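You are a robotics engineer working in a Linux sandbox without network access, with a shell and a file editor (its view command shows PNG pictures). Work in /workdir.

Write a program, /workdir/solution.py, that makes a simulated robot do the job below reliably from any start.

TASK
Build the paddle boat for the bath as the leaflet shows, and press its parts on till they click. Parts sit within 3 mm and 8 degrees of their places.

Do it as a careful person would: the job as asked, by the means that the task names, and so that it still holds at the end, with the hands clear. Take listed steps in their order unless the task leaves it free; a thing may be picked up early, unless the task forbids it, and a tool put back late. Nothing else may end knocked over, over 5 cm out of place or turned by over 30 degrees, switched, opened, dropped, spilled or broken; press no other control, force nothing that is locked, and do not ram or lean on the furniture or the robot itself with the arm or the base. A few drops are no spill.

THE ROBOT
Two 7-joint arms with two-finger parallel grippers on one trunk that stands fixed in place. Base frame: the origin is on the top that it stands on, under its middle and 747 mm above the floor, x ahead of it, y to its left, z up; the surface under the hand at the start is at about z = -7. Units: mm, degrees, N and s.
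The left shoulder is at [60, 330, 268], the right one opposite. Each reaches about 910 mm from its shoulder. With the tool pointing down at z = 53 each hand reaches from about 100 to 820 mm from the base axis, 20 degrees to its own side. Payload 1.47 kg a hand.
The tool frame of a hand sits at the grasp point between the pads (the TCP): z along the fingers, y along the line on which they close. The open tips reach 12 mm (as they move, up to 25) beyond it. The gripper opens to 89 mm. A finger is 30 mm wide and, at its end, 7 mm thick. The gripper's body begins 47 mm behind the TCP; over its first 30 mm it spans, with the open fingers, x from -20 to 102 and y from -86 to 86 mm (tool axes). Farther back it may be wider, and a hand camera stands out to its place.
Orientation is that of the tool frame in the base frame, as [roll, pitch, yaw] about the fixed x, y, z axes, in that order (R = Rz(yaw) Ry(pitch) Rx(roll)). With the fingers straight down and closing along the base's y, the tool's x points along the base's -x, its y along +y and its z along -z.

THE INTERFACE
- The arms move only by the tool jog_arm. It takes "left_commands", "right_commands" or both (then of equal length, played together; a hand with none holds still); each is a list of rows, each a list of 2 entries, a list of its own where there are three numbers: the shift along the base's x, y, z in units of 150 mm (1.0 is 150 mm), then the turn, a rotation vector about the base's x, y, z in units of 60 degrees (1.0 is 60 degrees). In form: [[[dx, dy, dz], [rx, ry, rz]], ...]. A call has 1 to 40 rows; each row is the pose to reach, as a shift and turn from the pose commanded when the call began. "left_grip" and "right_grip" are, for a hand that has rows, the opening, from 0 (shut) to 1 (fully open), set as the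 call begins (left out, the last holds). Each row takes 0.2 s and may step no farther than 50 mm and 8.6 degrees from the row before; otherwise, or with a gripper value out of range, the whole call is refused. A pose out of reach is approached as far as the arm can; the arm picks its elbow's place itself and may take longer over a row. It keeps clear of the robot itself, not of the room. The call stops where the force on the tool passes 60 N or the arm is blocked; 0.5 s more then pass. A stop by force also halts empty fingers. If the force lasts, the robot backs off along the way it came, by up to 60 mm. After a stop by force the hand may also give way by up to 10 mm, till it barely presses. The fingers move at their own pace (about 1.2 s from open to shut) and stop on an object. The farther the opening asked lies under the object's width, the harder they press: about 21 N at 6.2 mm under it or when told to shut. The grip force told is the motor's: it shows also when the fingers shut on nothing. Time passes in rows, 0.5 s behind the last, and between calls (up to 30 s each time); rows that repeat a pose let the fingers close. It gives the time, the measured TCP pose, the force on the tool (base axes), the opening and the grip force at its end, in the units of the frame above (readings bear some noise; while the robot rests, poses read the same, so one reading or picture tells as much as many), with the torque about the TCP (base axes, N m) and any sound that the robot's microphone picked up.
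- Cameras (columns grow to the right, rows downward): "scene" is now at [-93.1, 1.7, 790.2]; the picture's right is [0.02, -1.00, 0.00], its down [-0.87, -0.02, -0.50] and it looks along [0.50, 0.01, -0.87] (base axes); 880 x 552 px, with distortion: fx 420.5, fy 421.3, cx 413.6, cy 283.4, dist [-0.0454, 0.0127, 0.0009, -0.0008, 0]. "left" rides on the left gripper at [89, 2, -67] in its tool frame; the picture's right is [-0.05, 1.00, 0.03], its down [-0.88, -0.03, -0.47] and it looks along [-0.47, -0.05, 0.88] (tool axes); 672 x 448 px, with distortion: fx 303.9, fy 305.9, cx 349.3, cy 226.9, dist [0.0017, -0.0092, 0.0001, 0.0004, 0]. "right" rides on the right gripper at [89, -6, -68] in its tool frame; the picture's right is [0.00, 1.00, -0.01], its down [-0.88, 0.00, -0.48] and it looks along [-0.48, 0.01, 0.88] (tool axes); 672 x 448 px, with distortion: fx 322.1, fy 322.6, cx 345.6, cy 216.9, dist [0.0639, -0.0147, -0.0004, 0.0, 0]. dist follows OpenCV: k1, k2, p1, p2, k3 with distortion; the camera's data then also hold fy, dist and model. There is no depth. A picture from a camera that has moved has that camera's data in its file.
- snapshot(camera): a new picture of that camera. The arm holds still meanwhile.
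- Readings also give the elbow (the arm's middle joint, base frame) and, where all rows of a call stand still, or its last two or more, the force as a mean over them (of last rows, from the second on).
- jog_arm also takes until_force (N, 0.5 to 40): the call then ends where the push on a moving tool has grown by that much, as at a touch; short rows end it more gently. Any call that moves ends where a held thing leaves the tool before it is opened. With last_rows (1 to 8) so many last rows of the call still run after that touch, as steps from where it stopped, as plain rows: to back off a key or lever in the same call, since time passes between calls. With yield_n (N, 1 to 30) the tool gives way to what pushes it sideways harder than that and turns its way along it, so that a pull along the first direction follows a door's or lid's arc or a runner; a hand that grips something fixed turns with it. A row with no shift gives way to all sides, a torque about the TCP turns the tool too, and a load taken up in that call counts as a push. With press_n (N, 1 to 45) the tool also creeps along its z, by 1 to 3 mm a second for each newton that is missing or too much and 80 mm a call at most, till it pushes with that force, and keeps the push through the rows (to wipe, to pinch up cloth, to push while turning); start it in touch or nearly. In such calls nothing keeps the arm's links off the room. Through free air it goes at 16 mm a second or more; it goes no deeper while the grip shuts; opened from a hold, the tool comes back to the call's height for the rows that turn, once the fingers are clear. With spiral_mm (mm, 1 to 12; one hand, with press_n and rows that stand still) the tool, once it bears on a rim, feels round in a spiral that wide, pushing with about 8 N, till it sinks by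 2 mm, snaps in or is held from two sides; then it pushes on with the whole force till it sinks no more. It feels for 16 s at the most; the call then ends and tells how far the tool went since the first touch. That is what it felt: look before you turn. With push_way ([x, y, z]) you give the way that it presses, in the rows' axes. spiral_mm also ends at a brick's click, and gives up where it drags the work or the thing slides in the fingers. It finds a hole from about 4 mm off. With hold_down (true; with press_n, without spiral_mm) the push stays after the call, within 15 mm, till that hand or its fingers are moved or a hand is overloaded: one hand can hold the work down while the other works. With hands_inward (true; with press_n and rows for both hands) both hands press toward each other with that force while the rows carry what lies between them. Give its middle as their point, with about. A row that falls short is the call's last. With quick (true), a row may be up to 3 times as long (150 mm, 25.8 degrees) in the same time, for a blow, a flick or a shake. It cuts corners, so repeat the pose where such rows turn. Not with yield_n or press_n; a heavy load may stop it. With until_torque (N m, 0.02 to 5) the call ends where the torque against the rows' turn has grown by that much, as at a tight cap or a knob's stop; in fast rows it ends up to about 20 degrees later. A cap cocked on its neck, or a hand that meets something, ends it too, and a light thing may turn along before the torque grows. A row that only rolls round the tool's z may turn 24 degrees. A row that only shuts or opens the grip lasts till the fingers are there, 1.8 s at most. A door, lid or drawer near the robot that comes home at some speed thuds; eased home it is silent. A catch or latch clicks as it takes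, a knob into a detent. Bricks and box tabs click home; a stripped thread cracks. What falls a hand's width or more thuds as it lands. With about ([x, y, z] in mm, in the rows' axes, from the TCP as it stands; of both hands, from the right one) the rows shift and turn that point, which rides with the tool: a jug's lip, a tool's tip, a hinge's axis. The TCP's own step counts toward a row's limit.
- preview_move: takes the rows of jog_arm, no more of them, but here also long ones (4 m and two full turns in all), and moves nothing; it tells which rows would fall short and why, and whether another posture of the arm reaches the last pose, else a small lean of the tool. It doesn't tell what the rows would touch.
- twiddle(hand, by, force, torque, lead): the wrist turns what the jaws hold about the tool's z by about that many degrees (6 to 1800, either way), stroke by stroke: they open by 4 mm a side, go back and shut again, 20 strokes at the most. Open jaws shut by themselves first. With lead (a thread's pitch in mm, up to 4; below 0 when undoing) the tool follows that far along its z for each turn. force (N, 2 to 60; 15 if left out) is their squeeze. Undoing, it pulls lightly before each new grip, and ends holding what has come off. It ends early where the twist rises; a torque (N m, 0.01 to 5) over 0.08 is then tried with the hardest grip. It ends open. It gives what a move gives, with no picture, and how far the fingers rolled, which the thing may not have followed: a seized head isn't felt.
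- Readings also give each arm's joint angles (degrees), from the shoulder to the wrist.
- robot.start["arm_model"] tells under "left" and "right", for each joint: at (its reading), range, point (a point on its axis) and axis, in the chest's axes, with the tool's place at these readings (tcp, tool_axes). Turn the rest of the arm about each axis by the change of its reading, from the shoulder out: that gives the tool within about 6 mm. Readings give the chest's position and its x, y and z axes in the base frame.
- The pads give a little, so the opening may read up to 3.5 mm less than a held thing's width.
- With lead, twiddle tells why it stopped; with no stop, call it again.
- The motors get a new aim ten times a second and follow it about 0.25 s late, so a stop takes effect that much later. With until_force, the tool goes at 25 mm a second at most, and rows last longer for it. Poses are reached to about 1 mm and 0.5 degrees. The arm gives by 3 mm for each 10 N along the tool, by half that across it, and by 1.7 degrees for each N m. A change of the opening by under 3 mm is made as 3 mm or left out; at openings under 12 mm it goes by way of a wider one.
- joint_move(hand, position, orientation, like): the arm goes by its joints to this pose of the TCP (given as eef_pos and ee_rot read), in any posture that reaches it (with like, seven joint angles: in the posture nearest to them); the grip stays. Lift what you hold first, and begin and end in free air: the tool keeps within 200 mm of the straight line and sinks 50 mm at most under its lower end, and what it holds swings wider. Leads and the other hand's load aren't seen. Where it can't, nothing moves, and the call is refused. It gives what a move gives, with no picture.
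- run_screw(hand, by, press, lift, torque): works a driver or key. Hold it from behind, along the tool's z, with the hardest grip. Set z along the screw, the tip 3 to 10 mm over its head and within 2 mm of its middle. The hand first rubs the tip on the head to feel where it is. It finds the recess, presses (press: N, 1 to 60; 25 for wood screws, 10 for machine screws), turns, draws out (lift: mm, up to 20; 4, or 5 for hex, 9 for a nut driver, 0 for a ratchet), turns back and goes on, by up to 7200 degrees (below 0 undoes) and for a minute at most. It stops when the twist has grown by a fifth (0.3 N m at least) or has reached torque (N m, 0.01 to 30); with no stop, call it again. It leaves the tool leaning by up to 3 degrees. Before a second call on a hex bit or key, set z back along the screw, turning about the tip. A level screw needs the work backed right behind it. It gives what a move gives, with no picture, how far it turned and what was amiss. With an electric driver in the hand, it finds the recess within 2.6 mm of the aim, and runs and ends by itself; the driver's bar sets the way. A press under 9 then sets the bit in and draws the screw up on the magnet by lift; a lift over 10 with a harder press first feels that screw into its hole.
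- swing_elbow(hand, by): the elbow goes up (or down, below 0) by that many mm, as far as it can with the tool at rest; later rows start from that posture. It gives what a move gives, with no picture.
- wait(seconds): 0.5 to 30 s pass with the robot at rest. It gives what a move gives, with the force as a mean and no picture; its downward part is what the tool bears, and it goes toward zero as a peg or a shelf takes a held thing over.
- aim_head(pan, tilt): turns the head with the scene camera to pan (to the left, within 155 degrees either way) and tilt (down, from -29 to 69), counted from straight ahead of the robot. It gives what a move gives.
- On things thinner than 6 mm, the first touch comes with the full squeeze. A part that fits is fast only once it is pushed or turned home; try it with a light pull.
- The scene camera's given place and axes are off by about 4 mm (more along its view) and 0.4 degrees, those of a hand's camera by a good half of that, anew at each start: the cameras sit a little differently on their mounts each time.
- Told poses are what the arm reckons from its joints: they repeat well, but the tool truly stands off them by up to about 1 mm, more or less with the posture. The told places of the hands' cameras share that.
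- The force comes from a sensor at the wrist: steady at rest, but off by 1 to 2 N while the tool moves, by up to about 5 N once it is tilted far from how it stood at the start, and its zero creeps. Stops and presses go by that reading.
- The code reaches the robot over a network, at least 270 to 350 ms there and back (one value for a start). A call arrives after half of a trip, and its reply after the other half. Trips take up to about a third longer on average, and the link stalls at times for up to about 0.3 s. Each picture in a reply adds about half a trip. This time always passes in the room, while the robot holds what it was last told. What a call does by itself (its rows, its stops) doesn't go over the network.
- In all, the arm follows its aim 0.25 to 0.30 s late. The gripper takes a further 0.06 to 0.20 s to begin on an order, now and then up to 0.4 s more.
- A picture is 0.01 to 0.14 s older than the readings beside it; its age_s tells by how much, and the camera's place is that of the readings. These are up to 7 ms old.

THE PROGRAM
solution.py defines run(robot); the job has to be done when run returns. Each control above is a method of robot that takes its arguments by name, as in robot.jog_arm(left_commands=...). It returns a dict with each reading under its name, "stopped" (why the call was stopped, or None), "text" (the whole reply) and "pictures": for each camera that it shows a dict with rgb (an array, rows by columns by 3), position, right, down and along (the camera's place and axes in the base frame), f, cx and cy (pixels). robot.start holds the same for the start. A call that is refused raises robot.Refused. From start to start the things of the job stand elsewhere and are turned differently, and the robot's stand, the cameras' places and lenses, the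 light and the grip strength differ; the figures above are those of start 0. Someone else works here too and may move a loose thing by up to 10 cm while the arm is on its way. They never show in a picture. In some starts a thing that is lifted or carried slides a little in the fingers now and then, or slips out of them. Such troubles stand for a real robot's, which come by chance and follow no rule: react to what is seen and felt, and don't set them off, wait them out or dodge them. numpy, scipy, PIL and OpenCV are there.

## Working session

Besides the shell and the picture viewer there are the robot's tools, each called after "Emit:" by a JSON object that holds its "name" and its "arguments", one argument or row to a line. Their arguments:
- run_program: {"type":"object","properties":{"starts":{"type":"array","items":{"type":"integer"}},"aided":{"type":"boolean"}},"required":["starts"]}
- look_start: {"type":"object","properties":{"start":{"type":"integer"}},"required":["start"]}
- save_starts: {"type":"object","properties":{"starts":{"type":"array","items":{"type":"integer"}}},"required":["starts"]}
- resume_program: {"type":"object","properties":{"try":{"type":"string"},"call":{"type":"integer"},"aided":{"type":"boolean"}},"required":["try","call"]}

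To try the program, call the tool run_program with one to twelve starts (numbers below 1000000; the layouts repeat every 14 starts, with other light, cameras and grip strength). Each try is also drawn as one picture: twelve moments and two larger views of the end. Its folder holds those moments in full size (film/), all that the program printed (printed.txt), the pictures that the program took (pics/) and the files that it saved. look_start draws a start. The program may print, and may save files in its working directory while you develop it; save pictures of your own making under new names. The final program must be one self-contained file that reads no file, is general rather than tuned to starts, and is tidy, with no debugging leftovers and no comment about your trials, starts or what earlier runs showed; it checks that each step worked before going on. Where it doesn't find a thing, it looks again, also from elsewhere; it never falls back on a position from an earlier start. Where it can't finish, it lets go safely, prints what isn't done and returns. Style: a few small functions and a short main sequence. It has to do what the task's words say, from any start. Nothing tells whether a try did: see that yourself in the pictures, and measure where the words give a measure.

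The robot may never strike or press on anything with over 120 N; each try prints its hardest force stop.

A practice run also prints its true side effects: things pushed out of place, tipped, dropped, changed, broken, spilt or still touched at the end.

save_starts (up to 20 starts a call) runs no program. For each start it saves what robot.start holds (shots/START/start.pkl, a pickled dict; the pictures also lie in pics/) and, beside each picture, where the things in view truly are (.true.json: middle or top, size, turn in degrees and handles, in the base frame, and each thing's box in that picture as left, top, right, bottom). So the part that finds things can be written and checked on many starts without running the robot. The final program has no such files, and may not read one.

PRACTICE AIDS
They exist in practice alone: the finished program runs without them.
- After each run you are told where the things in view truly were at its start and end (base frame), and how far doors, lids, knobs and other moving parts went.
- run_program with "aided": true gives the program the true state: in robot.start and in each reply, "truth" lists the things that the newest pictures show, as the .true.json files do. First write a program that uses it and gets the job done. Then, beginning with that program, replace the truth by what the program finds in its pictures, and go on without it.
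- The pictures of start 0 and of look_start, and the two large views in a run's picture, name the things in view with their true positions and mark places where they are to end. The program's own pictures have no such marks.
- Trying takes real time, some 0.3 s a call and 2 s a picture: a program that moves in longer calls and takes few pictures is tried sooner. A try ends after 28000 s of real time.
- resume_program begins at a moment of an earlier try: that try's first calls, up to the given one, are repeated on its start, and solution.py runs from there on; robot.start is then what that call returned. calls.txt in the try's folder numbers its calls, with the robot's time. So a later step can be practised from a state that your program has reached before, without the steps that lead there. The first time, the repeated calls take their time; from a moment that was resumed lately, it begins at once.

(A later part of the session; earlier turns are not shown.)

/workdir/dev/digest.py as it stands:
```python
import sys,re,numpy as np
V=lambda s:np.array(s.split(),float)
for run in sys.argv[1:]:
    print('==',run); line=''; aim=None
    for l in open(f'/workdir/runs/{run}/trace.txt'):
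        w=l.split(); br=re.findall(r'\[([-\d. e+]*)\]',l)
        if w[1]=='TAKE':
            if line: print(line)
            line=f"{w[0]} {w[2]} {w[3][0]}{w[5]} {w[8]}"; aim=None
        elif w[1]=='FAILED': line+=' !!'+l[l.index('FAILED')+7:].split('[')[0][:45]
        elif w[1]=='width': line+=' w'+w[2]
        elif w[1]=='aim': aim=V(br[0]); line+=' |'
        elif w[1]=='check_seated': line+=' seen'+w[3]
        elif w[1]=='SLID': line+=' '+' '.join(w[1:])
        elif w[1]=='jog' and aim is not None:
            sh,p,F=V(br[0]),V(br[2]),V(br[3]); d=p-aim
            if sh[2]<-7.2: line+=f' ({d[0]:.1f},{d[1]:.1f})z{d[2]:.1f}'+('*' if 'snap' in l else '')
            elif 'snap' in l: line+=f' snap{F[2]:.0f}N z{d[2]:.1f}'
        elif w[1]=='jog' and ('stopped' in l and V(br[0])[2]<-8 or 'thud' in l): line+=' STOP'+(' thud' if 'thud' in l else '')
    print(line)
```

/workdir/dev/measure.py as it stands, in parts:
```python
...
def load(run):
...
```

```bash
cd /workdir && cat src/l_*.py; cat dev/trace.py dev/tail_all.py dev/tail_x.py dev/recorder.py
```

```text
# ---------------------------------------------------------------- keeping track

def locate_boat(bench):
    """Measures the boat's pose anew, after a wider look if it has gone."""
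    for distance in (330, 400, 470):
        if fit_hull(bench, look_round(bench, bench.hull.middle, 230, 3), (4, 4, 1, 1, 1, 3, 0),
                    spans=(12, 8, 5, 3, 2, 2)):
            return
        with suppress(Failed):
            find_hull(bench, look_round(bench, bench.hull.middle, distance, 2), 0)
    raise Failed("the boat is not to be found")


def locate(bench, part):
    """Looks at a loose part and its neighbours from two sides, and searches for any that have gone."""
    for attempt in range(4):
        if part.at is None:
            find_parts(bench, sweep(bench, 240 + 40 * attempt), 0.48)
            continue
        place, known = np.r_[part.middle[:2], bench.board[2, 3] + 15], len(bench.placed())
        views = look_round(bench, place, 200, 2)
        for other in bench.loose():
            if norm((other.middle - place)[:2]) < 110:
                settle(bench, views, other)
        seen = part.at is not None
        if len(bench.placed()) < known:
            find_parts(bench, views + look_round(bench, place, 330, 2), 0.5)
        if seen:
            return
    raise Failed(f"the {part.name} is not to be found")


def follow_held(hand, view):
    """Notes it if a view shows that the held part has slid in the fingers."""
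    shape, at = hand.held.shape, view.tool @ inverse(hand.grasp)
    now, share = fit([view], shape, at, (2, 0.5, 2, 1, 5, 1, 0), frame=view.tool @ pose(UP * 15),
                     spans=(16, 12, 8, 5, 3, 2, 2))
    if share < 0.35:
        raise Failed(f"the {hand.held.name} has slid in the fingers")
    shift, turn = apart(at @ pose(shape.middle), now @ pose(shape.middle))
    if shift > 2.5 or turn > 8:
        hand.grasp = inverse(now) @ view.tool


def take_aim(bench, hand, goal):
    """The tool pose that puts the held part at a goal, given from its seat, as a new picture shows them."""
    part, parent, view = hand.held, bench.parent(hand.held), hand.picture()
    follow_held(hand, view)
    view.cover([*view.robot, apply(view.tool @ inverse(hand.grasp), part.shape.corners)])
    focus = apply(inverse(bench.hull.at), bench.seat(part)[:3, 3])
    if not fit_hull(bench, [view], (4, 4, 0, 0, 0, 3, 0), spans=(12, 8, 5, 3, 2, 2), focus=focus):
        raise Failed("the boat has moved")
    seat = bench.seat(part)
    if parent is not bench.hull:
        at, share = fit([view], parent.shape, parent.at, (0.5, 0.5, 0, 0, 0, 0, 0), bench.things([parent]),
                        spans=(4, 3, 2, 2), focus=np.array(part.step.place))
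        seat = at @ inverse(parent.at) @ seat if share > 0.5 else seat
    return seat @ goal @ hand.grasp


def check_seated(bench, hand, part):
    """Looks whether a part sits in its place, from above and, if that leaves a doubt, from other sides."""
    views = [hand.picture()]
    while True:
        match = refine(views, part.shape, part.at, bench.things([part]), (1, 1, 1, 0, 0, 0, 0))
        if match.share > 0.4 and apart(match.at, part.at)[0] < 3:
            return
        if len(views) > 1:
            part.mounted = False
            raise Failed(f"the {part.name} isn't in its place")
        views = look_round(bench, part.middle, 200, 3)


# ---------------------------------------------------------------- handling

def lower(hand, tool, **options):
    """A guarded move down to a tool pose."""
    hand.glide(tool, step=5, until_force=6, **options)
    if apart(hand.tool, tool)[0] > 3.5:
        raise Failed("something is in the way")


def check_grip(hand, width):
    if abs(hand.width - width) > 4:
        raise Failed("the fingers don't hold the part")


def let_go(hand, opening):
    """Opens the fingers, notes where the part was left, and draws the hand up."""
    if hand.held:
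        hand.held.at, hand.held = hand.tool @ inverse(hand.grasp), None
    hand.jog(opening=opening)
    hand.jog(UP * HOVER)
    hand.jog(opening=FULL_OPENING)


def grip_part(bench, part, plan):
    """Goes over a part, makes sure that it is still there, and shuts the fingers on it."""
    hand, grip = plan.hand, inverse(part.at) @ plan.pick.tool
    park(bench, hand.other)
    travel(bench, hand, plan.pick.above)
    match = refine([hand.picture()], part.shape, part.at, bench.things([part]), (1, 1, 0, 0, 0, 0, 0))
    if match.share < 0.3:
        raise Failed(f"the {part.name} has moved")
    try:
        hand.jog(opening=plan.pick.opening)
        lower(hand, match.at @ grip)
        slip, twist = between(np.eye(4), inverse(match.at @ grip) @ hand.tool)
        hand.jog(opening=0)
        check_grip(hand, plan.width)
    except Failed:
        let_go(hand, plan.pick.opening)
        raise
    hand.held, hand.grasp, part.at = part, grip @ pose(slip * [1, 0, 1], twist * [0, 1, 0]), None


def put_back(bench, plan):
    """Returns a held part to where it was taken, unless it has slipped out."""
    hand = plan.hand
    hand.jog(UP * np.clip(plan.place.tool[2, 3] + HOVER - hand.tool[2, 3], 0, HOVER))
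    if hand.width > 5:
        with suppress(Failed):
            park(bench, hand.other)
            travel(bench, hand, plan.pick.above)
        hand.jog(UP * (plan.pick.tool[2, 3] - hand.tool[2, 3]), step=5, until_force=4)
    let_go(hand, plan.pick.opening)


@contextmanager
def holding(bench, part, plan):
    """Takes a part over its goal and lets it go at the end; after a failure, puts it back."""
    if plan.cost == np.inf:
        raise Failed(f"no way to take the {part.name}")
    grip_part(bench, part, plan)
    try:
        plan.hand.jog(UP * HOVER)
        check_grip(plan.hand, plan.width)
        travel(bench, plan.hand, plan.place.above)
        check_grip(plan.hand, plan.width)
        yield plan.hand
    except Failed:
        put_back(bench, plan)
        raise
    let_go(plan.hand, plan.place.opening)


def carry(bench, part, plan):
    """Takes a part to another place on the board."""
    with holding(bench, part, plan) as hand:
        follow_held(hand, hand.picture())
        lower(hand, pose(UP * -0.5) @ plan.goal @ hand.grasp)


def press(hand, most):
    """Pushes down harder and harder, against the arm's drift, till a click or a force; gives the way back."""
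    start, rest, total = hand.tool, hand.force, np.zeros((2, 3))
    while not hand.clicked and (push := hand.force - rest)[2] < most and (depth := -total[0, 2]) < 50:
        stride = min(2 + 0.6 * depth, 7, (most + 3 - push[2]) * (depth + 1) / max(push[2], 1))
        shift, turn = between(hand.tool, start)
        move = (total + [shift + 0.15 * push, turn]) * (depth + stride) / max(depth, 2) - total
        move[0, 2] = -stride
        total += move
        if hand.jog(*move):
            return 0 * total
    return between(pose(start[:3, 3] + total[0], total[1]) @ pose(-start[:3, 3]) @ start, hand.tool)


NUDGES = np.r_[[(0, 0)], 1.2 * circle([0, 180, 90, 270]), 1.7 * circle([45, 225, 135, 315]), 2.4 * circle([0, 180])]


def slide_on(hand, tool, step):
    """Feels for the place at which the held part slides down onto its seat."""
    for nudge in NUDGES:
        aim = pose(tool[:3, :2] @ nudge * [1, 1, 0]) @ tool
        hand.glide(pose(UP * (step.travel + 3)) @ aim, step=5)
        hand.glide(aim, step=1.5, until_force=4)
        if hand.clicked or hand.tool[2, 3] - tool[2, 3] < min(0.55 * step.travel, 4.5):
            return
        hand.jog(UP * (tool[2, 3] + step.travel + 2 - hand.tool[2, 3]))
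    raise Failed(f"the {step.name} doesn't slide on")


@contextmanager
def bow_held(bench, hand):
    """Leans shut fingers on the foredeck, so that a push on the stern doesn't tip the boat."""
    deck = bench.hull.at @ pose(FOREDECK * bench.scale + UP * (fingertip(0) + 3))
    ways = visits(Space(bench, hand, hand.other.posture), np.array([deck @ yawed(a) @ DOWN for a in (90, 270)]), 0)
    stop = least(map(Stop._make, zip(*ways)))
    if stop.cost == np.inf:
        raise Failed("no way to hold the bow")
    try:
        hand.jog(opening=0)
        travel(bench, hand, stop.above)
        lower(hand, stop.tool)
        hand.jog(UP * -7, step=1.5, until_force=3)
        hand.clicked = False
        press(hand, 15)
        yield
    finally:
        hand.jog(UP * (HOVER + 25))
        park(bench, hand)
        hand.jog(opening=FULL_OPENING)


def fit_on(bench, part, plan):
    """Takes a part to its seat and, if it has a catch, presses it on till that clicks."""
    goal = inverse(bench.seat(part)) @ plan.goal
    with holding(bench, part, plan) as hand:
        tool = take_aim(bench, hand, goal)
        with bow_held(bench, hand.other) if part.name == "clip" else nullcontext():
            lower(hand, pose(UP * (part.step.travel + 10)) @ tool)
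            hand.clicked = False
            slide_on(hand, take_aim(bench, hand, goal), part.step)
            if not part.step.drop:
                hand.jog(*press(hand, 47))
                if not hand.clicked:
                    raise Failed(f"the {part.name} doesn't click")
    part.at, part.mounted = bench.seat(part) @ pose(UP * -part.step.drop) @ goal, True
    if part.step.drop:
        check_seated(bench, hand, part)


# ---------------------------------------------------------------- the job

def place_hull(bench):
    """Clears a site that suits both hands and puts the hull there."""
    site = choose_site(bench)
    for part in bench.loose():
        if crowding(bench, part, site) > 0:
            locate(bench, part)
            carry(bench, part, plan_staging(bench, part, site))
    carry(bench, bench.hull, best_plan(bench, bench.hull, [site]))
    measure_hull(bench, look_round(bench, bench.hull.middle, 215, 3))


def mount(bench, part):
    """Stands a part up within reach, if need be, and fits it."""
    for moves in range(4):
        locate(bench, part)
        aslant = part.name == "flag" or moves > 1
        plan = plan_fitting(bench, part, 25 if aslant else 6) if aslant or lean(part.at) < 50 else NO_PLAN
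        if plan.cost > 30:
            staging = plan_staging(bench, part, bench.hull.at, 85 + 150 * moves)
            if plan.cost >= staging.cost + 25 + 50 * moves:
                carry(bench, part, staging)
                continue
        return fit_on(bench, part, plan)
    raise Failed(f"the {part.name} can't be brought within reach")


def persist(bench, step, *arguments):
    """Tries a step several times, each time after a new look at the boat and in a somewhat other way."""
    for bench.restless in range(0, 30, 5):
        try:
            if bench.restless and step is not survey:
                locate_boat(bench)
            return step(bench, *arguments)
        except Failed as failure:
            reason = failure
    raise reason


def run(robot):
    bench = Bench(robot)
    try:
        persist(bench, survey)
        persist(bench, place_hull)
        for part in bench.parts[1:]:
            persist(bench, mount, part)
    except Failed as failure:
        print(f"Stopped: {failure}. Not fitted:", ", ".join(p.name for p in bench.parts[1:] if not p.mounted))
    for hand in bench.hands:
        with suppress(Failed):
            park(bench, hand)


import sys, traceback
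np.set_printoptions(suppress=True, precision=1, linewidth=200)
TRACE = open('trace.txt', 'w'); REC = []
NAMES={'boat hull':'hull','ballast block':'ballast','paddle wheel':'wheel','life ring':'ring','boat cabin':'cabin','axle clip':'clip','deck vent':'vent','wheelhouse':'wheelhouse','smokestack':'stack','wheelhouse roof':'roof','smokestack crown':'crown','duck captain':'duck','boat mast':'mast','boat flag':'flag'}
def note(*a):
    print(len(REC[0].log), *a, file=TRACE, flush=True)
def after(name, tell):
    f = globals()[name]
    def g(*a, **k):
        r = f(*a, **k); tell(r, *a, **k); return r
    globals()[name] = g
def before(name, tell):
    f = globals()[name]
    def g(*a, **k):
        tell(*a, **k); return f(*a, **k)
    globals()[name] = g
def off(name, shape, at):
    T = next((r.get('truth', []) for n, a, r in REC[0].log[::-1] if n == 'snapshot'), [])
    c = apply(at, shape.middle * [name != 'duck', 1, 1]); ts = [t for t in T if NAMES.get(t['name']) == name and 'centre' in t]
    if not ts: return ''
    t = min(ts, key=lambda t: norm(c - t['centre'])); return f"err {c - t['centre']} lean {lean(at):.0f}/{t.get('tilt')}"
def told_refine(r, views, shape, at, *a, **k):
    who = sys._getframe(2).f_code.co_name
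    if who in ('grip_part', 'fit_hull', 'settle', 'check_seated'):
        name = next((p.name for p in BENCH[0].parts if p.shape is shape), '?')
        d, t = between(at, r.at @ np.diag([1 / norm(r.at[:3, 0])] * 3 + [1]))
        if who != 'settle' or r.share < 0.55 or norm(d) > 1.5: note('  ', who, name, f'{r.share:.2f}', d, t, off(name, shape, r.at))
after('refine', told_refine)
def told_fit(r, views, shape, at, *a, **k):
    who = sys._getframe(2).f_code.co_name
    if who in ('follow_held', 'take_aim'):
        name = next((p.name for p in BENCH[0].parts if p.shape is shape), '?'); m = pose(shape.middle); d, t = between(at @ m, r[0] @ m); T = views[0].tool[:3, :3]
        note('  ', who, name, f'{r[1]:.2f}', d @ T, t @ T, off(name, shape, at))
after('fit', told_fit)
def told_take(b, p, plan):
    note('TAKE', p.name, plan.hand.name, f'cost {plan.cost:.0f} ({plan.pick.cost:.0f},{plan.place.cost:.0f}) lean {lean(-plan.pick.tool):.0f}/{lean(-plan.place.tool):.0f} w {plan.width:.1f}', p.middle, f'L{lean(p.at):.0f} ->', plan.goal[:3, 3], f'L{lean(plan.goal):.0f}', 't', plan.hand.readings['t'])
before('grip_part', told_take)
before('check_grip', lambda h, w: abs(h.width - w) > 1.5 and note('   width', h.width))
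before('slide_on', lambda h, tool, step: note('   aim', tool[:3, 3]))
_jog = Hand.jog
def jog(s, shift=(0, 0, 0), turn=(0, 0, 0), **k):
    r = _jog(s, shift, turn, **k); who = [f.name for f in traceback.extract_stack()[-4:]]
    heard = REC[0].log[-1][2].get('heard')
    if r or heard or 'press' in who or ('slide_on' in who and 'until_force' in k): note('     jog', s.name[0], np.array(shift), np.array(turn), '->', s.tool[:3, 3], 'F', s.force, s.width, heard or '', (r or '')[:40])
    return r
Hand.jog = jog
BENCH = []; FAILS = []; LIMIT = [99]
_init = Bench.__init__
def init(s, robot):
    _init(s, robot); BENCH[:] = [s]
Bench.__init__ = init
def fail_init(s, text):
    note('FAILED', text, [f.name for f in traceback.extract_stack()[-5:-1] if f.name != 'g']); Exception.__init__(s, text)
    if 'no place' not in text: FAILS.append(text); print(len(REC[0].log), text[:80])
Failed.__init__ = fail_init
STATES = {}
def checkpoint(b, tag):
    note('CHECKPOINT', tag)
    STATES[len(REC[0].log)] = copy.deepcopy((b.scale, b.board, b.leaflet, [(p.at, p.mounted) for p in b.parts], [(h.told_mount, h.mount, h.tint) for h in b.hands]))
    pickle.dump(STATES, open('states.pkl', 'wb')); REC[0].save()
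    if len(FAILS) >= LIMIT[0]: raise Enough()
class Enough(BaseException): pass
before('mount', lambda b, p: checkpoint(b, p.name))
before('place_hull', lambda b: checkpoint(b, 'hull'))

def restore(robot, run, call):
    start, log = pickle.load(open(f'/workdir/runs/{run}/log.pkl', 'rb')); first = dict(start)
    for c, p in start['pictures'].items(): p['rgb'] = np.zeros((448, 672, 3), np.uint8)
    robot.start = first; b = Bench(robot)
    for n, a, r in log[:call]:
        if n != 'snapshot' and not isinstance(r, str): b.hands[0].readings.update(r)
    robot.log[:] = log[:call]; pickle.dump((run, call), open('resumed.pkl', 'wb'))
    s, b.board, b.leaflet, parts, hands = pickle.load(open(f'/workdir/runs/{run}/states.pkl', 'rb'))[call]
    b.move_boat(parts[0][0] @ np.diag([s] * 3 + [1]))
    for p, (a, m) in zip(b.parts, parts): p.at, p.mounted = a, m
    for h, v in zip(b.hands, hands): h.told_mount, h.mount, h.tint = v
    return b
def traced(body, limit=99):
    def go(robot):
        robot = Recorder(robot); REC[:] = [robot]; LIMIT[0] = limit; t0 = time.time()
        try:
            body(robot)
        except Enough:
            print('enough')
        finally:
            robot.save(); print('wall', round(time.time() - t0), 'cpu', round(time.process_time()))
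    return go
run = traced(run, 5)
def body(robot):
    b = restore(robot, '011_start1', 63); flag = b.parts[-1]; h = b.hands[1]
    plan = plan_with(b, h, flag, flag.kind.holds[1], flag.at[None], np.zeros(1), 1000) 
    flag.kind = flag.kind._replace(holds=flag.kind.holds[1:2])
    plan = best_plan(b, flag, [flag.at], [0], 25, [h])
    park(b, h.other); travel(b, h, plan.pick.above); h.jog(opening=plan.pick.opening); lower(h, plan.pick.tool); h.picture()
    h.jog(opening=0); print(h.width, plan.width); h.picture(); h.jog(UP * 30); h.picture(); print(h.width)
run = traced(body)


import pickle, time


class Recorder:
    def __init__(self, robot):
        self._r, self.start, self.Refused, self.log, self.spent = robot, robot.start, robot.Refused, [], {}

    def __getattr__(self, name):
        def call(**k):
            t0 = time.time()
            try:
                reply = getattr(self._r, name)(**k)
            except self._r.Refused as e:
                self.log.append((name, k, str(e)))
                raise
            self.log.append((name, k, {**self.strip(reply), 'wall': time.time() - t0}))
            return reply
        return call

    def strip(self, reply):
        r = dict(reply)
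        r['pictures'] = {c: {k: v for k, v in p.items() if k != 'rgb'} for c, p in reply.get('pictures', {}).items()}
        return r

    def save(self):
        pickle.dump((self.strip(self.start), self.log), open('log.pkl', 'wb'))
```

```bash
cd /workdir && ls runs | tail -5; python3 dev/digest.py 014_start1 | cut -c1-330 | head -90
```

```text
011_start2
012_start1
013_start1
014_start1
014_start4
== 014_start1
65 clip l16 1/0 STOP
85 clip l30 1/0
101 vent l40 36/50 STOP
114 hull r7 10/10
140 ballast l19 10/10 | (-0.2,0.4)z-0.2 seen0.46
161 cabin l5 0/0 | (0.0,-0.1)z2.3 !!the cabin doesn't click 
198 cabin l8 1/0 | (0.1,-0.7)z7.0 (0.8,0.5)z7.2 (-0.2,-1.6)z6.9 (1.4,-1.5)z7.3 (-1.6,0.3)z2.0 snap26N z-9.5
235 wheel r8 0/0 | (0.2,-0.1)z0.1 seen0.75
261 clip l19 2/0 | (-0.2,0.0)z3.5 (1.3,0.4)z4.2 (-1.3,0.4)z0.4 snap9N z-1.0
301 clip l23 11/10 | (0.7,-0.2)z2.1 snap15N z0.9
336 vent l11 2/0 | (0.6,-0.4)z5.5 (1.4,0.8)z5.5 (-0.9,-1.1)z3.9 snap21N z-3.2
368 vent l33 12/60 STOP
385 vent l16 2/0 | (0.1,-0.7)z5.0 (0.5,0.8)z5.8 (-0.8,-0.9)z0.2 snap7N z-1.7
413 stack l22 39/50 STOP
429 stack l6 0/0 | (0.4,0.0)z8.7 (1.1,1.4)z7.5 (-0.1,-1.1)z8.9 (1.1,-1.2)z8.9 (-0.8,0.4)z9.0 (2.6,0.6)z8.0 (-1.0,0.0)z8.5 (0.6,-2.1)z8.9 (-0.6,2.3)z8.8 (1.7,2.0)z7.0 (-1.2,-2.4)z8.8 !!the stack doesn't slide on 
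490 stack l6 0/0 | (0.7,0.2)z1.7 snap28N z-6.0
516 wheelhouse l6 13/0 | (0.3,0.3)z0.8 snap24N z-11.1
544 ring l21 1/0 | (0.5,-0.3)z35.2 (0.6,0.7)z1.1 seen0.82
567 crown l15 0/0 | (0.5,-0.4)z1.2 snap10N z0.0
591 roof l14 2/0 | (0.6,-0.3)z4.2 (-0.3,-1.2)z3.7 (0.2,1.2)z6.7 (-1.9,0.2)z5.0 (1.5,-0.9)z5.2 (-1.2,-0.8)z3.9 (1.6,0.6)z6.6 (-1.7,1.2)z0.6 snap29N z-0.9
637 duck l41 28/70 STOP
654 duck l12 0/0 | (-0.3,-0.7)z1.0 snap30N z-0.3
680 mast l32 35/60 STOP
697 mast l6 0/0 | (0.4,-0.7)z8.9 (-0.6,-0.8)z9.4 (0.3,0.5)z9.1 (-1.4,0.1)z9.6 (1.6,-0.7)z9.6 (-1.9,-0.4)z9.3 (1.8,0.9)z10.9 (-0.6,2.3)z10.8 (1.4,-0.5)z10.1 (-0.7,-2.6)z10.9 (0.9,2.5)z3.6 snap17N z2.1
751 flag l76 40/50 !!the boat has moved  STOP
787 flag r144 3/3 STOP
806 flag r295 7/7 STOP
822 flag l446 4/4
841 flag l596 4/4 !!the flag can't be brought within reach 
865 flag r145 2/2
884 flag r295 4/4
900 flag l446 4/4
919 flag l596 4/4 !!the flag can't be brought within reach 
```

```bash
cd /workdir && cat dev/ed.py dev/replay.py dev/t29.py dev/t27.py dev/t24.py; cat dev/common.py dev/all.py
```

```text
def sub(p,a,b):
    p=path(p); s=open(p).read(); assert a in s,(p,a); open(p,'w').write(s.replace(a,b))
def cut(p,a,b,new):
    p=path(p); s=open(p).read(); i=s.index(a); j=s.index(b,i+1) if b else len(s); open(p,'w').write(s[:i]+new+s[j:])
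def path(p):
    import glob
    return glob.glob(f'/workdir/src/{p}_*.py')[0] if len(p)==1 else p
def load_log(run):
    d=f'/workdir/runs/{run}'; start,log=pickle.load(open(d+'/log.pkl','rb'))
    for c,p in start['pictures'].items(): p['rgb']=cv2.imread(f'{d}/pics/000_{c}.png')[...,::-1]
    files=sorted([f for f in glob.glob(d+'/pics/*.png') if not os.path.basename(f).startswith('000')],key=lambda f:int(os.path.basename(f).split('_')[0]))
    snaps=[l for l in log if l[0]=='snapshot']
    assert len(files)==len(snaps),(len(files),len(snaps))
    for f,l in zip(files,snaps): l[2]['file']=f
    return start,log
def with_rgb(reply):
    return {**reply,'pictures':{c:{**p,'rgb':cv2.imread(reply['file'])[...,::-1]} for c,p in reply['pictures'].items()}}
def load_views(run,which=None):
    """bench with calibrated hands and the views of a run"""
    start,log=load_log(run); R=types.SimpleNamespace(start=start); b=Bench(R); V=[]; n=0
    for k,(name,a,reply) in enumerate(log):
        if isinstance(reply,str): continue
        if name=='snapshot':
            if which is None or n in which:
                R.snapshot=lambda camera:with_rgb(reply); v=b.hands[HANDS.index(a['camera'])].picture(); v.truth=reply.get('truth',[]); v.call=k+1; v.n=n; V.append(v)
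            n+=1
        else: b.hands[0].readings.update(reply)
    return b,V
def all_truth(V):
    out=[]
    for v in V[::-1]:
        for t in v.truth:
            if 'centre' in t and not any(o['name']==t['name'] and norm(np.subtract(o['centre'],t['centre']))<20 for o in out): out.append(t)
    return out
class End(BaseException): pass
class Replay:
    class Refused(Exception): pass
    def __init__(s,run,stop=None): s.start,s.log=load_log(run); s.k=0; s.stop=stop or len(s.log)
    def __getattr__(s,name):
        def call(**k):
            if s.k>=s.stop: raise End()
            n,a,reply=s.log[s.k]; s.k+=1
            if n!=name or set(a)!=set(k): print('DIVERGED at',s.k,n,a,name,k); raise End()
            if isinstance(reply,str): raise s.Refused(reply)
            return with_rgb(reply) if n=='snapshot' else reply
        return call
def restore(b,run,call=None):
    S=pickle.load(open(f'/workdir/runs/{run}/states.pkl','rb')); k=max([c for c in S if call is None or c<=call] or [min(S)])
    s,b.board,b.leaflet,parts,hands=S[k]; b.move_boat(parts[0][0]@np.diag([s/b.scale]*3+[1]))
    for p,(a,m) in zip(b.parts,parts): p.at,p.mounted=a,m
    for h,v in zip(b.hands,hands): h.told_mount,h.mount,h.tint=v
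def view_at(run,call,cache={}):
    if run not in cache: cache[run]=load_log(run)
    start,log=cache[run]; R=types.SimpleNamespace(start=start); b=Bench(R); restore(b,run,call)
    for n,a,r in log[:call]:
        if n!='snapshot' and not isinstance(r,str): b.hands[0].readings.update(r)
    n,a,r=log[call-1]; R.snapshot=lambda camera:with_rgb(r); v=b.hands[HANDS.index(a['camera'])].picture(); v.truth=r.get('truth',[]); return b,v
exec(open('/workdir/dev/all.py').read())
ims=[]
for run,calls in (('014_start4',(527,529,544,546,562,564,566,704)),):
  start,log=load_log(run)
  snaps=[k+1 for k,l in enumerate(log) if l[0]=='snapshot']
  for c in [s for s in snaps if 524<s<580]+[704]:
    b,v=view_at(run,c); t=[t for t in v.truth if 'duck' in t['name']]
    if not t: continue
    t=t[0]; px,d=v.project(np.array(t['centre'])); k=260/(70*310/d)
    im=cv2.warpAffine(v.rgb[...,::-1].copy(),np.array([[k,0,130-k*px[0]],[0,k,130-k*px[1]]]),(260,260),flags=cv2.INTER_CUBIC); cv2.putText(im,f"{c} y{t['yaw']} t{t.get('tilt')}",(2,12),0,0.45,(255,255,255),1); ims.append(im)
print(t)
mont(ims,5,'v/a.png')
exec(open('/workdir/dev/all.py').read())
ims=[]
for run in ('011_start2','011_start1'):
  for call,name,grasp in pickle.load(open(f'v/held_{run}.pkl','rb')):
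    b,v=view_at(run,call); shape=next(p.shape for p in b.parts if p.name==name); at=v.tool@inverse(grasp); s=''
    for doubt,spans in (((1.5,0.5,0,0,0,0,0),(6,4,2,2)),((1.5,0.5,0,1,4,1,0),(12,8,5,3,2,2)),((2,0.5,2,1,5,1,0),(16,12,8,5,3,2,2))):
        a,sh=fit([v],shape,at,doubt,frame=v.tool@pose((0,0,15)),spans=spans)
        d,t=between(inverse(v.tool)@at,inverse(v.tool)@a); s+=f' | {sh:.2f} {d.round(1)} {t.round()}'
    print(call,name,s); ims.append(draw(v,shape,at,260,text=f'{call} {name}'))
mont(ims,5,'v/a.png')
exec(open('/workdir/dev/all.py').read()); exec(open('dev/fake.py').read())
def load_bench(i):
    b=Bench(Fake(i)); s,b.board,b.leaflet,ats=pickle.load(open(f'v/bench_{i}.pkl','rb')); b.move_boat(ats[0]@np.diag([s,s,s,1]))
    for p,a in zip(b.parts,ats): p.at=a
    for h in b.hands: h.swing(PARKED)
    return b
def do(b,p,plan,tag,t0):
    if plan.cost==np.inf: return f'{p.name} {tag} NONE'
    s=f"{p.name[:6]}{tag} {plan.hand.name[0]}{plan.cost:.0f}({plan.pick.cost:.0f},{plan.place.cost:.0f}) {lean(-plan.pick.tool):.0f}/{lean(-plan.place.tool):.0f}"+(f" {time.time()-t0:.0f}s" if time.time()-t0>8 else '')
    try:
        h=plan.hand; park(b,h.other); travel(b,h,plan.pick.above); h.jog(opening=plan.width); h.held,h.grasp=p,inverse(p.at)@plan.pick.tool; p.at=None; travel(b,h,plan.place.above)
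    except Failed as e: s+=' ROUTE!'+str(bool(h.held)); sp=Space(b,h,h.other.posture); print(h.posture,sp.leeway(np.linspace(np.r_[60,plan.pick.above[1:]],plan.pick.above,12),h.width),plan.pick.above,plan.pick.tool[:3,3]); h.swing(plan.place.above)
    h.held=None; p.at=plan.goal; h.jog(opening=88.8)
    return s
if __name__=='__main__':
  for i in map(int,sys.argv[1:]):
    b=load_bench(i); t0=T0=time.time(); site=choose_site(b); out=[f'== {i} site {site[:2,3].round()} {np.degrees(np.arctan2(site[1,0],site[0,0])):.0f} {time.time()-t0:.0f}s']
    zone=apply(site,grid(range(-140,141,20),range(-60,61,20),[0]))
    for p in b.loose():
        if crowding(b,p,site)>0: t0=time.time(); out.append(do(b,p,plan_staging(b,p,site),'~',t0))
    t0=time.time(); out.append(do(b,b.hull,best_plan(b,b.hull,[site]),'',t0)); b.hull.at=site
    for p in b.parts[1:]:
        hands=b.hands if p.name!='clip' else [b.hands[int(site[1,0]>0)]]
        for k in range(4):
            t0=time.time(); A=p.name=='flag' or k>1; plan=plan_fitting(b,p,25 if A else 6) if A or lean(p.at)<50 else NO_PLAN
            if plan.cost>30:
                st=plan_staging(b,p,site,85+150*k)
                if plan.cost>=st.cost+25+50*k:
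                    out.append(do(b,p,st,'~'+(f'[{plan.cost:.0f}]' if plan.cost<1e9 else ''),t0))
                    if st.cost==np.inf: break
                    continue
            out.append(do(b,p,plan,'',t0)); break
        p.at=b.seat(p); p.mounted=True
    print('; '.join(out),round(time.time()-T0),flush=True)
import sys,glob,pickle,types,time
sys.path.insert(0,'/workdir')
from mont import mont
NAMES={'boat hull':'hull','ballast block':'ballast','paddle wheel':'wheel','life ring':'ring','boat cabin':'cabin','axle clip':'clip','deck vent':'vent','wheelhouse':'wheelhouse','smokestack':'stack','wheelhouse roof':'roof','smokestack crown':'crown','duck captain':'duck','boat mast':'mast','boat flag':'flag'}
def draw(view,shape,at,size=300,others=(),text=None):
    pts,n,w=outline(view,shape,at,others); px=view.project(apply(at,pts))[0]
    if len(px)<3: return np.zeros((size,size,3),np.uint8)
    c=(px.min(0)+px.max(0))/2; r=(px.max(0)-px.min(0)).max()*0.6+4; k=size/2/r
    M=np.array([[k,0,size/2-k*c[0]],[0,k,size/2-k*c[1]]])
    im=cv2.warpAffine(view.rgb[...,::-1].copy(),M,(size,size),flags=cv2.INTER_CUBIC)
    for p in px*k+M[:,2]: cv2.circle(im,(int(round(p[0])),int(round(p[1]))),1 if size>250 else 0,(255,0,255),-1)
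    if text: cv2.putText(im,text,(2,12),0,0.4,(0,0,0),3); cv2.putText(im,text,(2,12),0,0.4,(255,255,255),1)
    return im
def truth_error(part,T):
    ts=[t for t in T if NAMES.get(t['name'])==part.name]
    if not ts or part.at is None: return None,None
    mid=part.shape.middle.copy()
    if part.name=='duck': mid[0]=0
    c=apply(part.at,mid); t=min(ts,key=lambda t:norm(c-t['centre']))
    return c-t['centre'],t
def survey_offline(run):
    b,V=load_views(run); n=8 if run<'011' else 10
    learn_cameras(b,V[:n]); find_board(b,V[:n]); find_leaflet(b,V[:n])
    for v in V[n:]: v.hand.develop(v)
    measure_hull(b,V[n+8:n+11])
    return b,V[:n+11]
import glob,os
os.environ.setdefault('OMP_NUM_THREADS','1'); os.environ.setdefault('OPENBLAS_NUM_THREADS','1')
for f in sorted(glob.glob('/workdir/src/*.py'))+['/workdir/dev/common.py']: exec(compile(open(f).read(),f,'exec'))
from truth import truth
np.set_printoptions(suppress=True,precision=2,linewidth=200)
IDS=sorted(int(d) for d in os.listdir('/workdir/shots') if os.path.exists(f'/workdir/shots/{d}/start.pkl'))
exec(open('/workdir/dev/replay.py').read())
```

```bash
cd /workdir && grep -l spiral runs/*/calls.txt; grep -h "spiral\|press_n" runs/*/calls.txt | cut -c1-260 | head -20; python3 dev/digest.py 014_start4 | cut -c1-330; ls runs
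```

```text
== 014_start4
71 vent r36 43/40
84 hull r5 0/0
106 ballast r12 1/0 | (-0.3,0.3)z-0.2 seen0.76
126 cabin r5 0/0 | (0.0,0.2)z2.2 snap38N z0.6
152 wheel r8 10/0 | (0.2,0.6)z0.3 seen0.66
177 clip l45 11/10
194 clip r21 5/0 | (0.1,-0.2)z6.1 (-1.0,0.6)z6.1 (1.0,-0.1)z1.9 snap6N z1.2
236 clip r15 9/10
254 clip r19 1/0 | (0.0,0.2)z2.1 snap12N z0.6
294 vent r33 43/40
314 vent r11 1/0 | (0.4,-0.4)z7.3 (0.5,1.3)z8.8 (-0.1,-0.7)z1.7 snap44N z0.5
346 vent l14 3/0 | (0.0,0.3)z5.1 (-0.5,-1.6)z7.7 (0.3,0.7)z1.1 snap40N z-1.5
381 stack r25 39/50
400 stack r6 0/0 | (0.2,0.3)z1.6 snap7N z0.4
423 wheelhouse r28 20/20 | (0.5,0.2)z1.7 snap42N z0.0
453 ring r53 20/20 | (0.3,-0.3)z36.9 (0.4,1.2)z38.9 (-0.2,-0.7)z0.8 seen0.72
480 crown r14 0/0 | (0.2,0.1)z1.6 snap16N z0.4
503 roof r13 1/0 | (-0.3,-0.5)z0.9 snap11N z-0.7
529 duck l104 16/16
546 duck l56 66/30
564 duck r11 1/0 | (0.2,0.6)z1.6 snap5N z0.6
589 mast r38 25/70 w16.9 !!the fingers don't hold the part 
610 mast r44 25/70 w17.9 !!the fingers don't hold the part 
631 mast r41 25/70 w17.9 !!the fingers don't hold the part 
650 mast r43 25/70
670 mast l11 0/0 | (-0.3,0.2)z1.6 snap28N z0.1
695 flag l87 48/40 | (0.5,0.1)z10.3 (0.3,1.1)z10.5 (1.1,-1.8)z9.0 (1.8,-0.2)z10.2 (-0.8,0.5)z10.5 (1.2,1.2)z10.6 (-0.3,-1.1)z10.4 (2.0,-1.5)z9.2 (-0.8,0.8)z10.1 (-0.1,1.7)z10.2 (0.6,-2.1)z1.1 snap18N z0.0
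002_start15
003_start15
004_start15
005_start8
007_start12
008_start2
008_start20
009_start13
009_start4
010_start0
010_start1
010_start10
010_start11
010_start12
010_start2
010_start3
010_start5
010_start6
010_start7
010_start8
011_start1
011_start2
012_start1
013_start1
014_start1
014_start4
```

```bash
cd /workdir && head -5 runs/014_start4/calls.txt | cut -c1-200; python3 - <<'E'
import pickle,glob
for f in sorted(glob.glob('runs/*/log.pkl')):
    s,l=pickle.load(open(f,'rb'))
    k=[(i,{a:b for a,b in x[1].items() if 'commands' not in a}) for i,x in enumerate(l) if 'press_n' in x[1]]
    print(f,len(l),k[:5])
E
grep CHECKPOINT runs/014_start1/trace.txt | tr '\n' ' '; sed -n '/^16[0-9] /p;/^17[0-9] /p;/^18[0-9] /p' runs/014_start1/trace.txt | cut -c1-200
```

```text
1 1.1 s jog_arm
2 2.1 s jog_arm
3 4.8 s joint_move
4 7.2 s joint_move
5 9.9 s joint_move
runs/009_start13/log.pkl 46 []
runs/009_start4/log.pkl 45 []
runs/010_start0/log.pkl 46 []
runs/010_start1/log.pkl 47 []
runs/010_start10/log.pkl 45 []
runs/010_start11/log.pkl 46 []
runs/010_start12/log.pkl 47 []
runs/010_start2/log.pkl 22 []
runs/010_start3/log.pkl 45 []
runs/010_start5/log.pkl 46 []
runs/010_start6/log.pkl 44 []
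runs/010_start7/log.pkl 46 []
runs/010_start8/log.pkl 21 []
runs/011_start1/log.pkl 113 []
runs/011_start2/log.pkl 325 []
runs/012_start1/log.pkl 105 []
runs/013_start1/log.pkl 73 []
runs/014_start1/log.pkl 938 []
runs/014_start4/log.pkl 747 []
61 CHECKPOINT hull 134 CHECKPOINT ballast 157 CHECKPOINT cabin 194 CHECKPOINT cabin 231 CHECKPOINT wheel 255 CHECKPOINT clip 297 CHECKPOINT clip 332 CHECKPOINT vent 362 CHECKPOINT vent 409 CHECKPOINT stack 486 CHECKPOINT stack 512 CHECKPOINT wheelhouse 539 CHECKPOINT ring 563 CHECKPOINT crown 586 CHECKPOINT roof 633 CHECKPOINT duck 675 CHECKPOINT mast 747 CHECKPOINT flag 774 CHECKPOINT flag 860 CHECKPOINT flag 938 CHECKPOINT flag 161 TAKE cabin left cost 5 (0,0) lean 0/0 w 56.3 [498.4 465.   27.6] L0 -> [328.2 106.6  43.4] L0 t 362.1
163    grip_part cabin 0.63 [0.2 0.3 0. ] [0. 0. 0.] err [-0.5  0.2  0.6] lean 0/0
169    follow_held cabin 0.60 [-0.  -0.1 -0.7] [-0.6 -0.1 -0.1] err [ 0.3 -0.  -0.6] lean 0/0
169    fit_hull hull 0.66 [ 0.1 -0.8  0. ] [ 0.  -0.   0.7] err [-0.7 -0.2 -1.4] lean 0/0
171    follow_held cabin 0.62 [ 0.  -0.1 -0.7] [-0.5 -0.  -0.1] err [-0.1 -0.2 -0.2] lean 1/1
171    fit_hull hull 0.57 [-0.1 -0.1  0. ] [-0. -0. -0.] err [-0.8 -0.3 -1.4] lean 0/0
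171    aim [327.9 105.   82.3]
173      jog l [  0.3  -0.4 -16.1] [-0.3  0.1 -0.2] -> [327.9 104.9  84.6] F [0.1 0.4 1.3] 55.9  stopped in row 11 (left hand): the force
174      jog l [ 0.  0. -2.] [0. 0. 0.] -> [328.2 104.6  84.5] F [-0.8  1.2  5.4] 55.9  
175      jog l [-1.1  1.1 -3.2] [ 0.2 -0.3  0. ] -> [328.5 104.4  84.6] F [-1.   0.9 11.4] 55.9  
176      jog l [-2.6  2.2 -5.1] [ 0.4 -0.2  0.6] -> [328.4 104.6  83.7] F [ 0.9 -0.6 18.5] 56.4  
177      jog l [-3.2  2.5 -7. ] [ 1.   0.7 -0.1] -> [324.4 107.9  76. ] F [ 1.4 -0.6 11.7] 55.9  
178      jog l [ 2.4 -2.1 -7. ] [-1.   0.8 -0.2] -> [325.8 106.8  67.9] F [-2.2  1.4 15.6] 55.9  
179      jog l [ 0.9 -1.2 -7. ] [-0.3 -0.4  0.3] -> [328.8 104.3  66. ] F [-1.4  2.7 25.4] 55.9  
180      jog l [-2.2  1.7 -7. ] [ 0.   0.4 -0.2] -> [328.8 104.3  66. ] F [-4.3  4.3 40.1] 55.9  
181      jog l [-2.9  2.2 -7. ] [ 0.1  0.3 -0.3] -> [328.8 104.4  65.9] F [-4.8  2.9 53.1] 55.9  
182 FAILED the cabin doesn't click ['persist', 'mount', 'fit_on']
```

```bash
cd /workdir && for r in 014_start1 014_start4; do echo == $r; grep -B4 "   aim " runs/$r/trace.txt | grep -v "^--" | awk '{n[NR]=$1; l[NR]=$0} END{for(i=1;i<=NR;i++){ if(l[i] ~ /  aim /){for(j=i-3;j<i;j++) if(n[j]==n[i]) print l[j]}}}' | sed 's/  */ /g; s/lean.*//' | cut -c1-110; done; grep -m8 "fit_hull" runs/014_start1/trace.txt; grep "^13[0-4] " runs/014_start1/trace.txt
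```

```text
== 014_start1
151 follow_held ballast 0.88 [-0. -0. 0.6] [-0.5 -0.2 0.2] err [-0.4 -0.1 1.4] 
151 fit_hull hull 0.53 [-0.3 0.4 0. ] [-0. 0. -0.1] err [-1.8 1.7 -1.4] 
171 follow_held cabin 0.62 [ 0. -0.1 -0.7] [-0.5 -0. -0.1] err [-0.1 -0.2 -0.2] 
171 fit_hull hull 0.57 [-0.1 -0.1 0. ] [-0. -0. -0.] err [-0.8 -0.3 -1.4] 
208 follow_held cabin 0.64 [-0.1 -0.1 0.5] [-0.4 -0. -0. ] err [0.3 0.4 1.1] 
208 fit_hull hull 0.66 [-0.2 -0.1 0. ] [-0. -0. 0.1] err [ 0.5 0.3 -0. ] 
249 follow_held wheel 0.72 [-0.7 -0.1 0.9] [0.1 0.3 0.3] err [ 0.4 -0.1 0.4] 
249 fit_hull hull 0.61 [-0.2 -0.2 0. ] [ 0. -0. 0.] err [ 0.4 -0.6 -0. ] 
279 follow_held clip 0.84 [ 0.1 0. -0. ] [ 0.1 -0.2 -0.1] err [-1.5 0.6 -0.8] 
279 fit_hull hull 0.64 [-0.4 1. 0. ] [ 0. 0. -0.5] err [-0.2 0.4 -0. ] 
320 follow_held clip 0.66 [-0.3 -0.1 1.1] [-0.1 4. 0.1] err [-0.1 0.3 1.6] 
320 fit_hull hull 0.55 [-0.1 0.6 0. ] [-0. -0. 0.1] err [-1. 0.3 -0. ] 
346 follow_held vent 0.87 [ 0.2 -0. -0.1] [ 0.2 0.4 -0. ] err [-2.1 -2.9 -2.3] 
346 fit_hull hull 0.49 [-0.5 -0. 0. ] [0. 0. 0.1] err [-0.1 -0. -0. ] 
395 follow_held vent 0.87 [-0.2 -0. 0.2] [-0.6 0.4 0.2] err [-1.6 -3.5 -2.3] 
395 fit_hull hull 0.59 [ 0.4 -0.4 0. ] [-0. -0. 1.] err [-0.3 0.1 -0. ] 
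440 follow_held stack 0.71 [-1.3 -0.2 1.4] [-0.2 0.8 -0. ] err [-0.3 0.1 0.9] 
440 fit_hull hull 0.69 [-0.4 -0.8 0. ] [0. 0. 0.] err [-1.3 -2.5 -0. ] 
440 take_aim cabin 0.48 [-0. -0.1 -0. ] [0. 0. 0.] err [-1.3 -2.6 0. ] 
501 follow_held stack 0.73 [-1.1 -0.3 1.5] [ 0.2 0.4 -0. ] err [-0.5 -0.2 0.6] 
501 fit_hull hull 0.70 [-0.2 -0.5 0. ] [ 0. -0. 0.] err [ 0.4 -0.4 0.1] 
501 take_aim cabin 0.63 [ 0.3 -0. 0. ] [0. 0. 0.] err [ 0.2 -0.5 0.2] 
528 follow_held wheelhouse 0.71 [ 0. -0.2 -0.9] [ 0.4 -0.5 -0.3] err [-0.4 -0. 0. ] 
528 fit_hull hull 0.76 [-0.2 0. 0. ] [-0. -0. 0.] err [-0.5 0.2 0.1] 
528 take_aim cabin 0.66 [ 0. -0.1 0. ] [0. 0. 0.] err [-0.6 0.1 0.2] 
554 follow_held ring 0.74 [-1.1 -0.1 1.5] [ 0.3 -0.2 0. ] err [-0.1 0.3 0.6] 
554 fit_hull hull 0.70 [ 0.2 -0.1 0. ] [ 0. -0. -0.] err [-0.4 -2.1 0.1] 
554 take_aim stack 0.51 [ 0.1 -0.8 -0. ] [0. 0. 0.] err [-0.7 -2.7 -0.1] 
578 follow_held crown 0.82 [-0.5 -0.2 0.1] [ 0.1 0.5 -0. ] err [-0.4 0.2 -0.3] 
578 fit_hull hull 0.68 [0.1 0.1 0. ] [ 0. 0. -0.1] err [-0.3 0.6 0.1] 
578 take_aim stack 0.68 [ 0.1 -0. 0. ] [0. 0. 0.] err [-0.5 0. -0.1] 
602 follow_held roof 0.75 [-0.1 -0. 0.1] [ 0.2 -1.7 -0.1] err [-0.3 0.1 -0.2] 
602 fit_hull hull 0.74 [-0.1 0.1 0. ] [-0. 0. 0.] err [-0.3 0.1 0.1] 
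602 take_aim wheelhouse 0.74 [-0.3 -0.4 0. ] [0. 0. 0.] err [ 0. 0.6 -0.1] 
665 follow_held duck 0.57 [-0.8 -0.2 -0.1] [-0.2 2.5 -0.1] err [ 0.3 0.5 -0.3] 
665 fit_hull hull 0.66 [ 0.1 -0. 0. ] [0. 0. 0.] err [0.3 1. 0.1] 
708 follow_held mast 0.71 [ 0.3 -0.2 1. ] [-0.3 -0.7 0. ] err [-0.7 0.2 2.5] 
708 fit_hull hull 0.74 [ 0.2 -0. 0. ] [-0. -0. -0.] err [0.2 0.6 0.1] 
== 014_start4
116 follow_held ballast 0.91 [ 0.3 0.1 -0.9] [0.4 0.7 0.1] err [-0.1 -0.2 -0.5] 
116 fit_hull hull 0.70 [-0.3 0.5 0. ] [-0. 0. -0.1] err [0.5 0.6 0.2] 
136 follow_held cabin 0.61 [-0.1 0.1 0.3] [-0.5 0.2 0. ] err [0.6 0.7 0.3] 
136 fit_hull hull 0.71 [ 0.2 -0.5 0. ] [ 0. -0. 0.] err [ 0.5 -0.2 0.2] 
163 follow_held wheel 0.63 [-0.3 -0.2 0.8] [ 0.2 0.1 -0.1] err [ 0.5 -0.1 1.1] 
163 fit_hull hull 0.73 [-0.2 0.1 0. ] [ 0. 0. -0.1] err [-0.1 0.3 0.2] 
215 follow_held clip 0.70 [-0.8 0.2 0.5] [-1.7 -0.5 1.2] err [ 0.5 -0.8 0.4] 
215 fit_hull hull 0.68 [ 0.7 -0.2 0. ] [-0. 0. -0.3] err [1. 0.5 0.2] 
274 follow_held clip 0.81 [ 0.3 -0. 0.3] [-0.3 1. 0.3] err [-0.1 -0.2 0.5] 
274 fit_hull hull 0.64 [ 0.3 -1. 0. ] [0. 0. 0.] err [0.4 0.3 0.2] 
324 follow_held vent 0.64 [-0.6 0.2 1.4] [-0. 7. 0.] err [ 0.3 -1.1 0.2] 
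324 fit_hull hull 0.80 [ 0.3 -0. 0. ] [0. 0. 0.1] err [0.8 0.1 0.2] 
359 follow_held vent 0.64 [-0.4 0.1 0.5] [-0.7 2.1 0. ] err [ 0.1 0.8 -0.5] 
359 fit_hull hull 0.58 [-0.1 0.1 0. ] [ 0. -0. -0.] err [-0.3 -0.4 0.2] 
411 follow_held stack 0.77 [-0.8 0.1 0.6] [-0.2 -0.4 -0. ] err [ 0.9 -0.1 0.6] 
411 fit_hull hull 0.80 [ 0.3 -0.5 0. ] [-0. 0. -0.2] err [0.4 0.2 0.2] 
411 take_aim cabin 0.61 [0.1 0.2 0. ] [0. 0. 0.] err [0.4 0.1 0.4] 
436 follow_held wheelhouse 0.60 [-1.6 0.6 1.7] [-0. -5.4 -0.1] err [-0.1 -0.7 -0.1] 
436 fit_hull hull 0.81 [ 0.1 -0.3 0. ] [-0. -0. 0.] err [ 0.6 -0.1 0.2] 
436 take_aim cabin 0.61 [-0.2 0.1 0.1] [0. 0. 0.] err [ 0.6 -0.1 0.4] 
463 follow_held ring 0.78 [-1. 0.1 1.5] [-0. -0.1 0.2] err [0.4 0.6 0.8] 
463 fit_hull hull 0.78 [-0.2 -0.8 0. ] [0. 0. 0.1] err [-0. 2.2 0.2] 
463 take_aim stack 0.40 [-0.2 0.3 0.1] [0. 0. 0.] err [0. 2.2 0.2] 
490 follow_held crown 0.81 [-0.5 0.2 0.1] [-0.1 -0.1 -0. ] err [ 0.5 -0.2 0.9] 
490 fit_hull hull 0.67 [ 0.4 -0.9 0. ] [ 0. 0. -0.4] err [-0.1 -0.2 0.2] 
490 take_aim stack 0.71 [0.1 0.3 0. ] [0. 0. 0.] err [ 0.1 -0.1 0.2] 
513 follow_held roof 0.78 [ 0.1 0.1 -0.9] [-0.5 0.5 -0.1] err [ 0.5 0.2 -0.7] 
513 fit_hull hull 0.81 [ 0.1 -0.1 0. ] [-0. 0. -0.] err [-0.1 0.7 0.2] 
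513 take_aim wheelhouse 0.71 [-0.5 0.2 -0. ] [0. 0. 0.] err [ 0.6 0.4 -0.4] 
578 follow_held duck 0.61 [-1. -0.1 1.1] [-0.8 1.6 0. ] err [0.7 0.3 1.3] 
578 fit_hull hull 0.69 [0.3 0.1 0. ] [ 0. -0. 0.1] err [0.1 0.1 0.2] 
680 follow_held mast 0.68 [ 0.6 -0.6 0.4] [ 0.1 0.1 -0. ] err [-0.6 0.3 0.8] 
680 fit_hull hull 0.74 [ 0. -0.2 0. ] [ 0. -0. -0.] err [-0.2 -0.3 0.3] 
706 follow_held flag 0.78 [-0.8 0. 0.8] [ 0. -0.1 -0.1] err [-1.1 -1.5 -1. ] 
706 fit_hull hull 0.65 [-0. -0. 0.] [0. 0. 0.] err [-1.9 -0.2 0.3] 
706 take_aim mast 0.78 [ 0.2 0.3 -0.1] [0. 0. 0.] err [-1.7 0.2 0.1] 
61    fit_hull hull 0.66 [ 0.6 -1.  -2.3] [-0.4 -0.7  0.1] err [-0.5 -0.1 -1.3] lean 0/0
61    fit_hull hull 0.67 [ 0.1 -0.   0.1] [-0. -0.  0.] err [-0.5 -0.1 -1.2] lean 0/0
134    fit_hull hull 0.69 [-1.2  0.2 -0.3] [ 0.1 -0.1  0.4] err [-0.5  0.  -1.4] lean 0/0
149    fit_hull hull 0.57 [-1.   1.3  0. ] [ 0.   0.  -0.3] err [-1.5  1.3 -1.4] lean 0/0
151    fit_hull hull 0.53 [-0.3  0.4  0. ] [-0.   0.  -0.1] err [-1.8  1.7 -1.4] lean 0/0
169    fit_hull hull 0.66 [ 0.1 -0.8  0. ] [ 0.  -0.   0.7] err [-0.7 -0.2 -1.4] lean 0/0
171    fit_hull hull 0.57 [-0.1 -0.1  0. ] [-0. -0. -0.] err [-0.8 -0.3 -1.4] lean 0/0
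194    fit_hull hull 0.62 [0.2 0.  1.3] [-0.   0.1  0.1] err [ 0.4  0.8 -0. ] lean 0/0
134    fit_hull hull 0.69 [-1.2  0.2 -0.3] [ 0.1 -0.1  0.4] err [-0.5  0.  -1.4] lean 0/0
134 CHECKPOINT ballast
```

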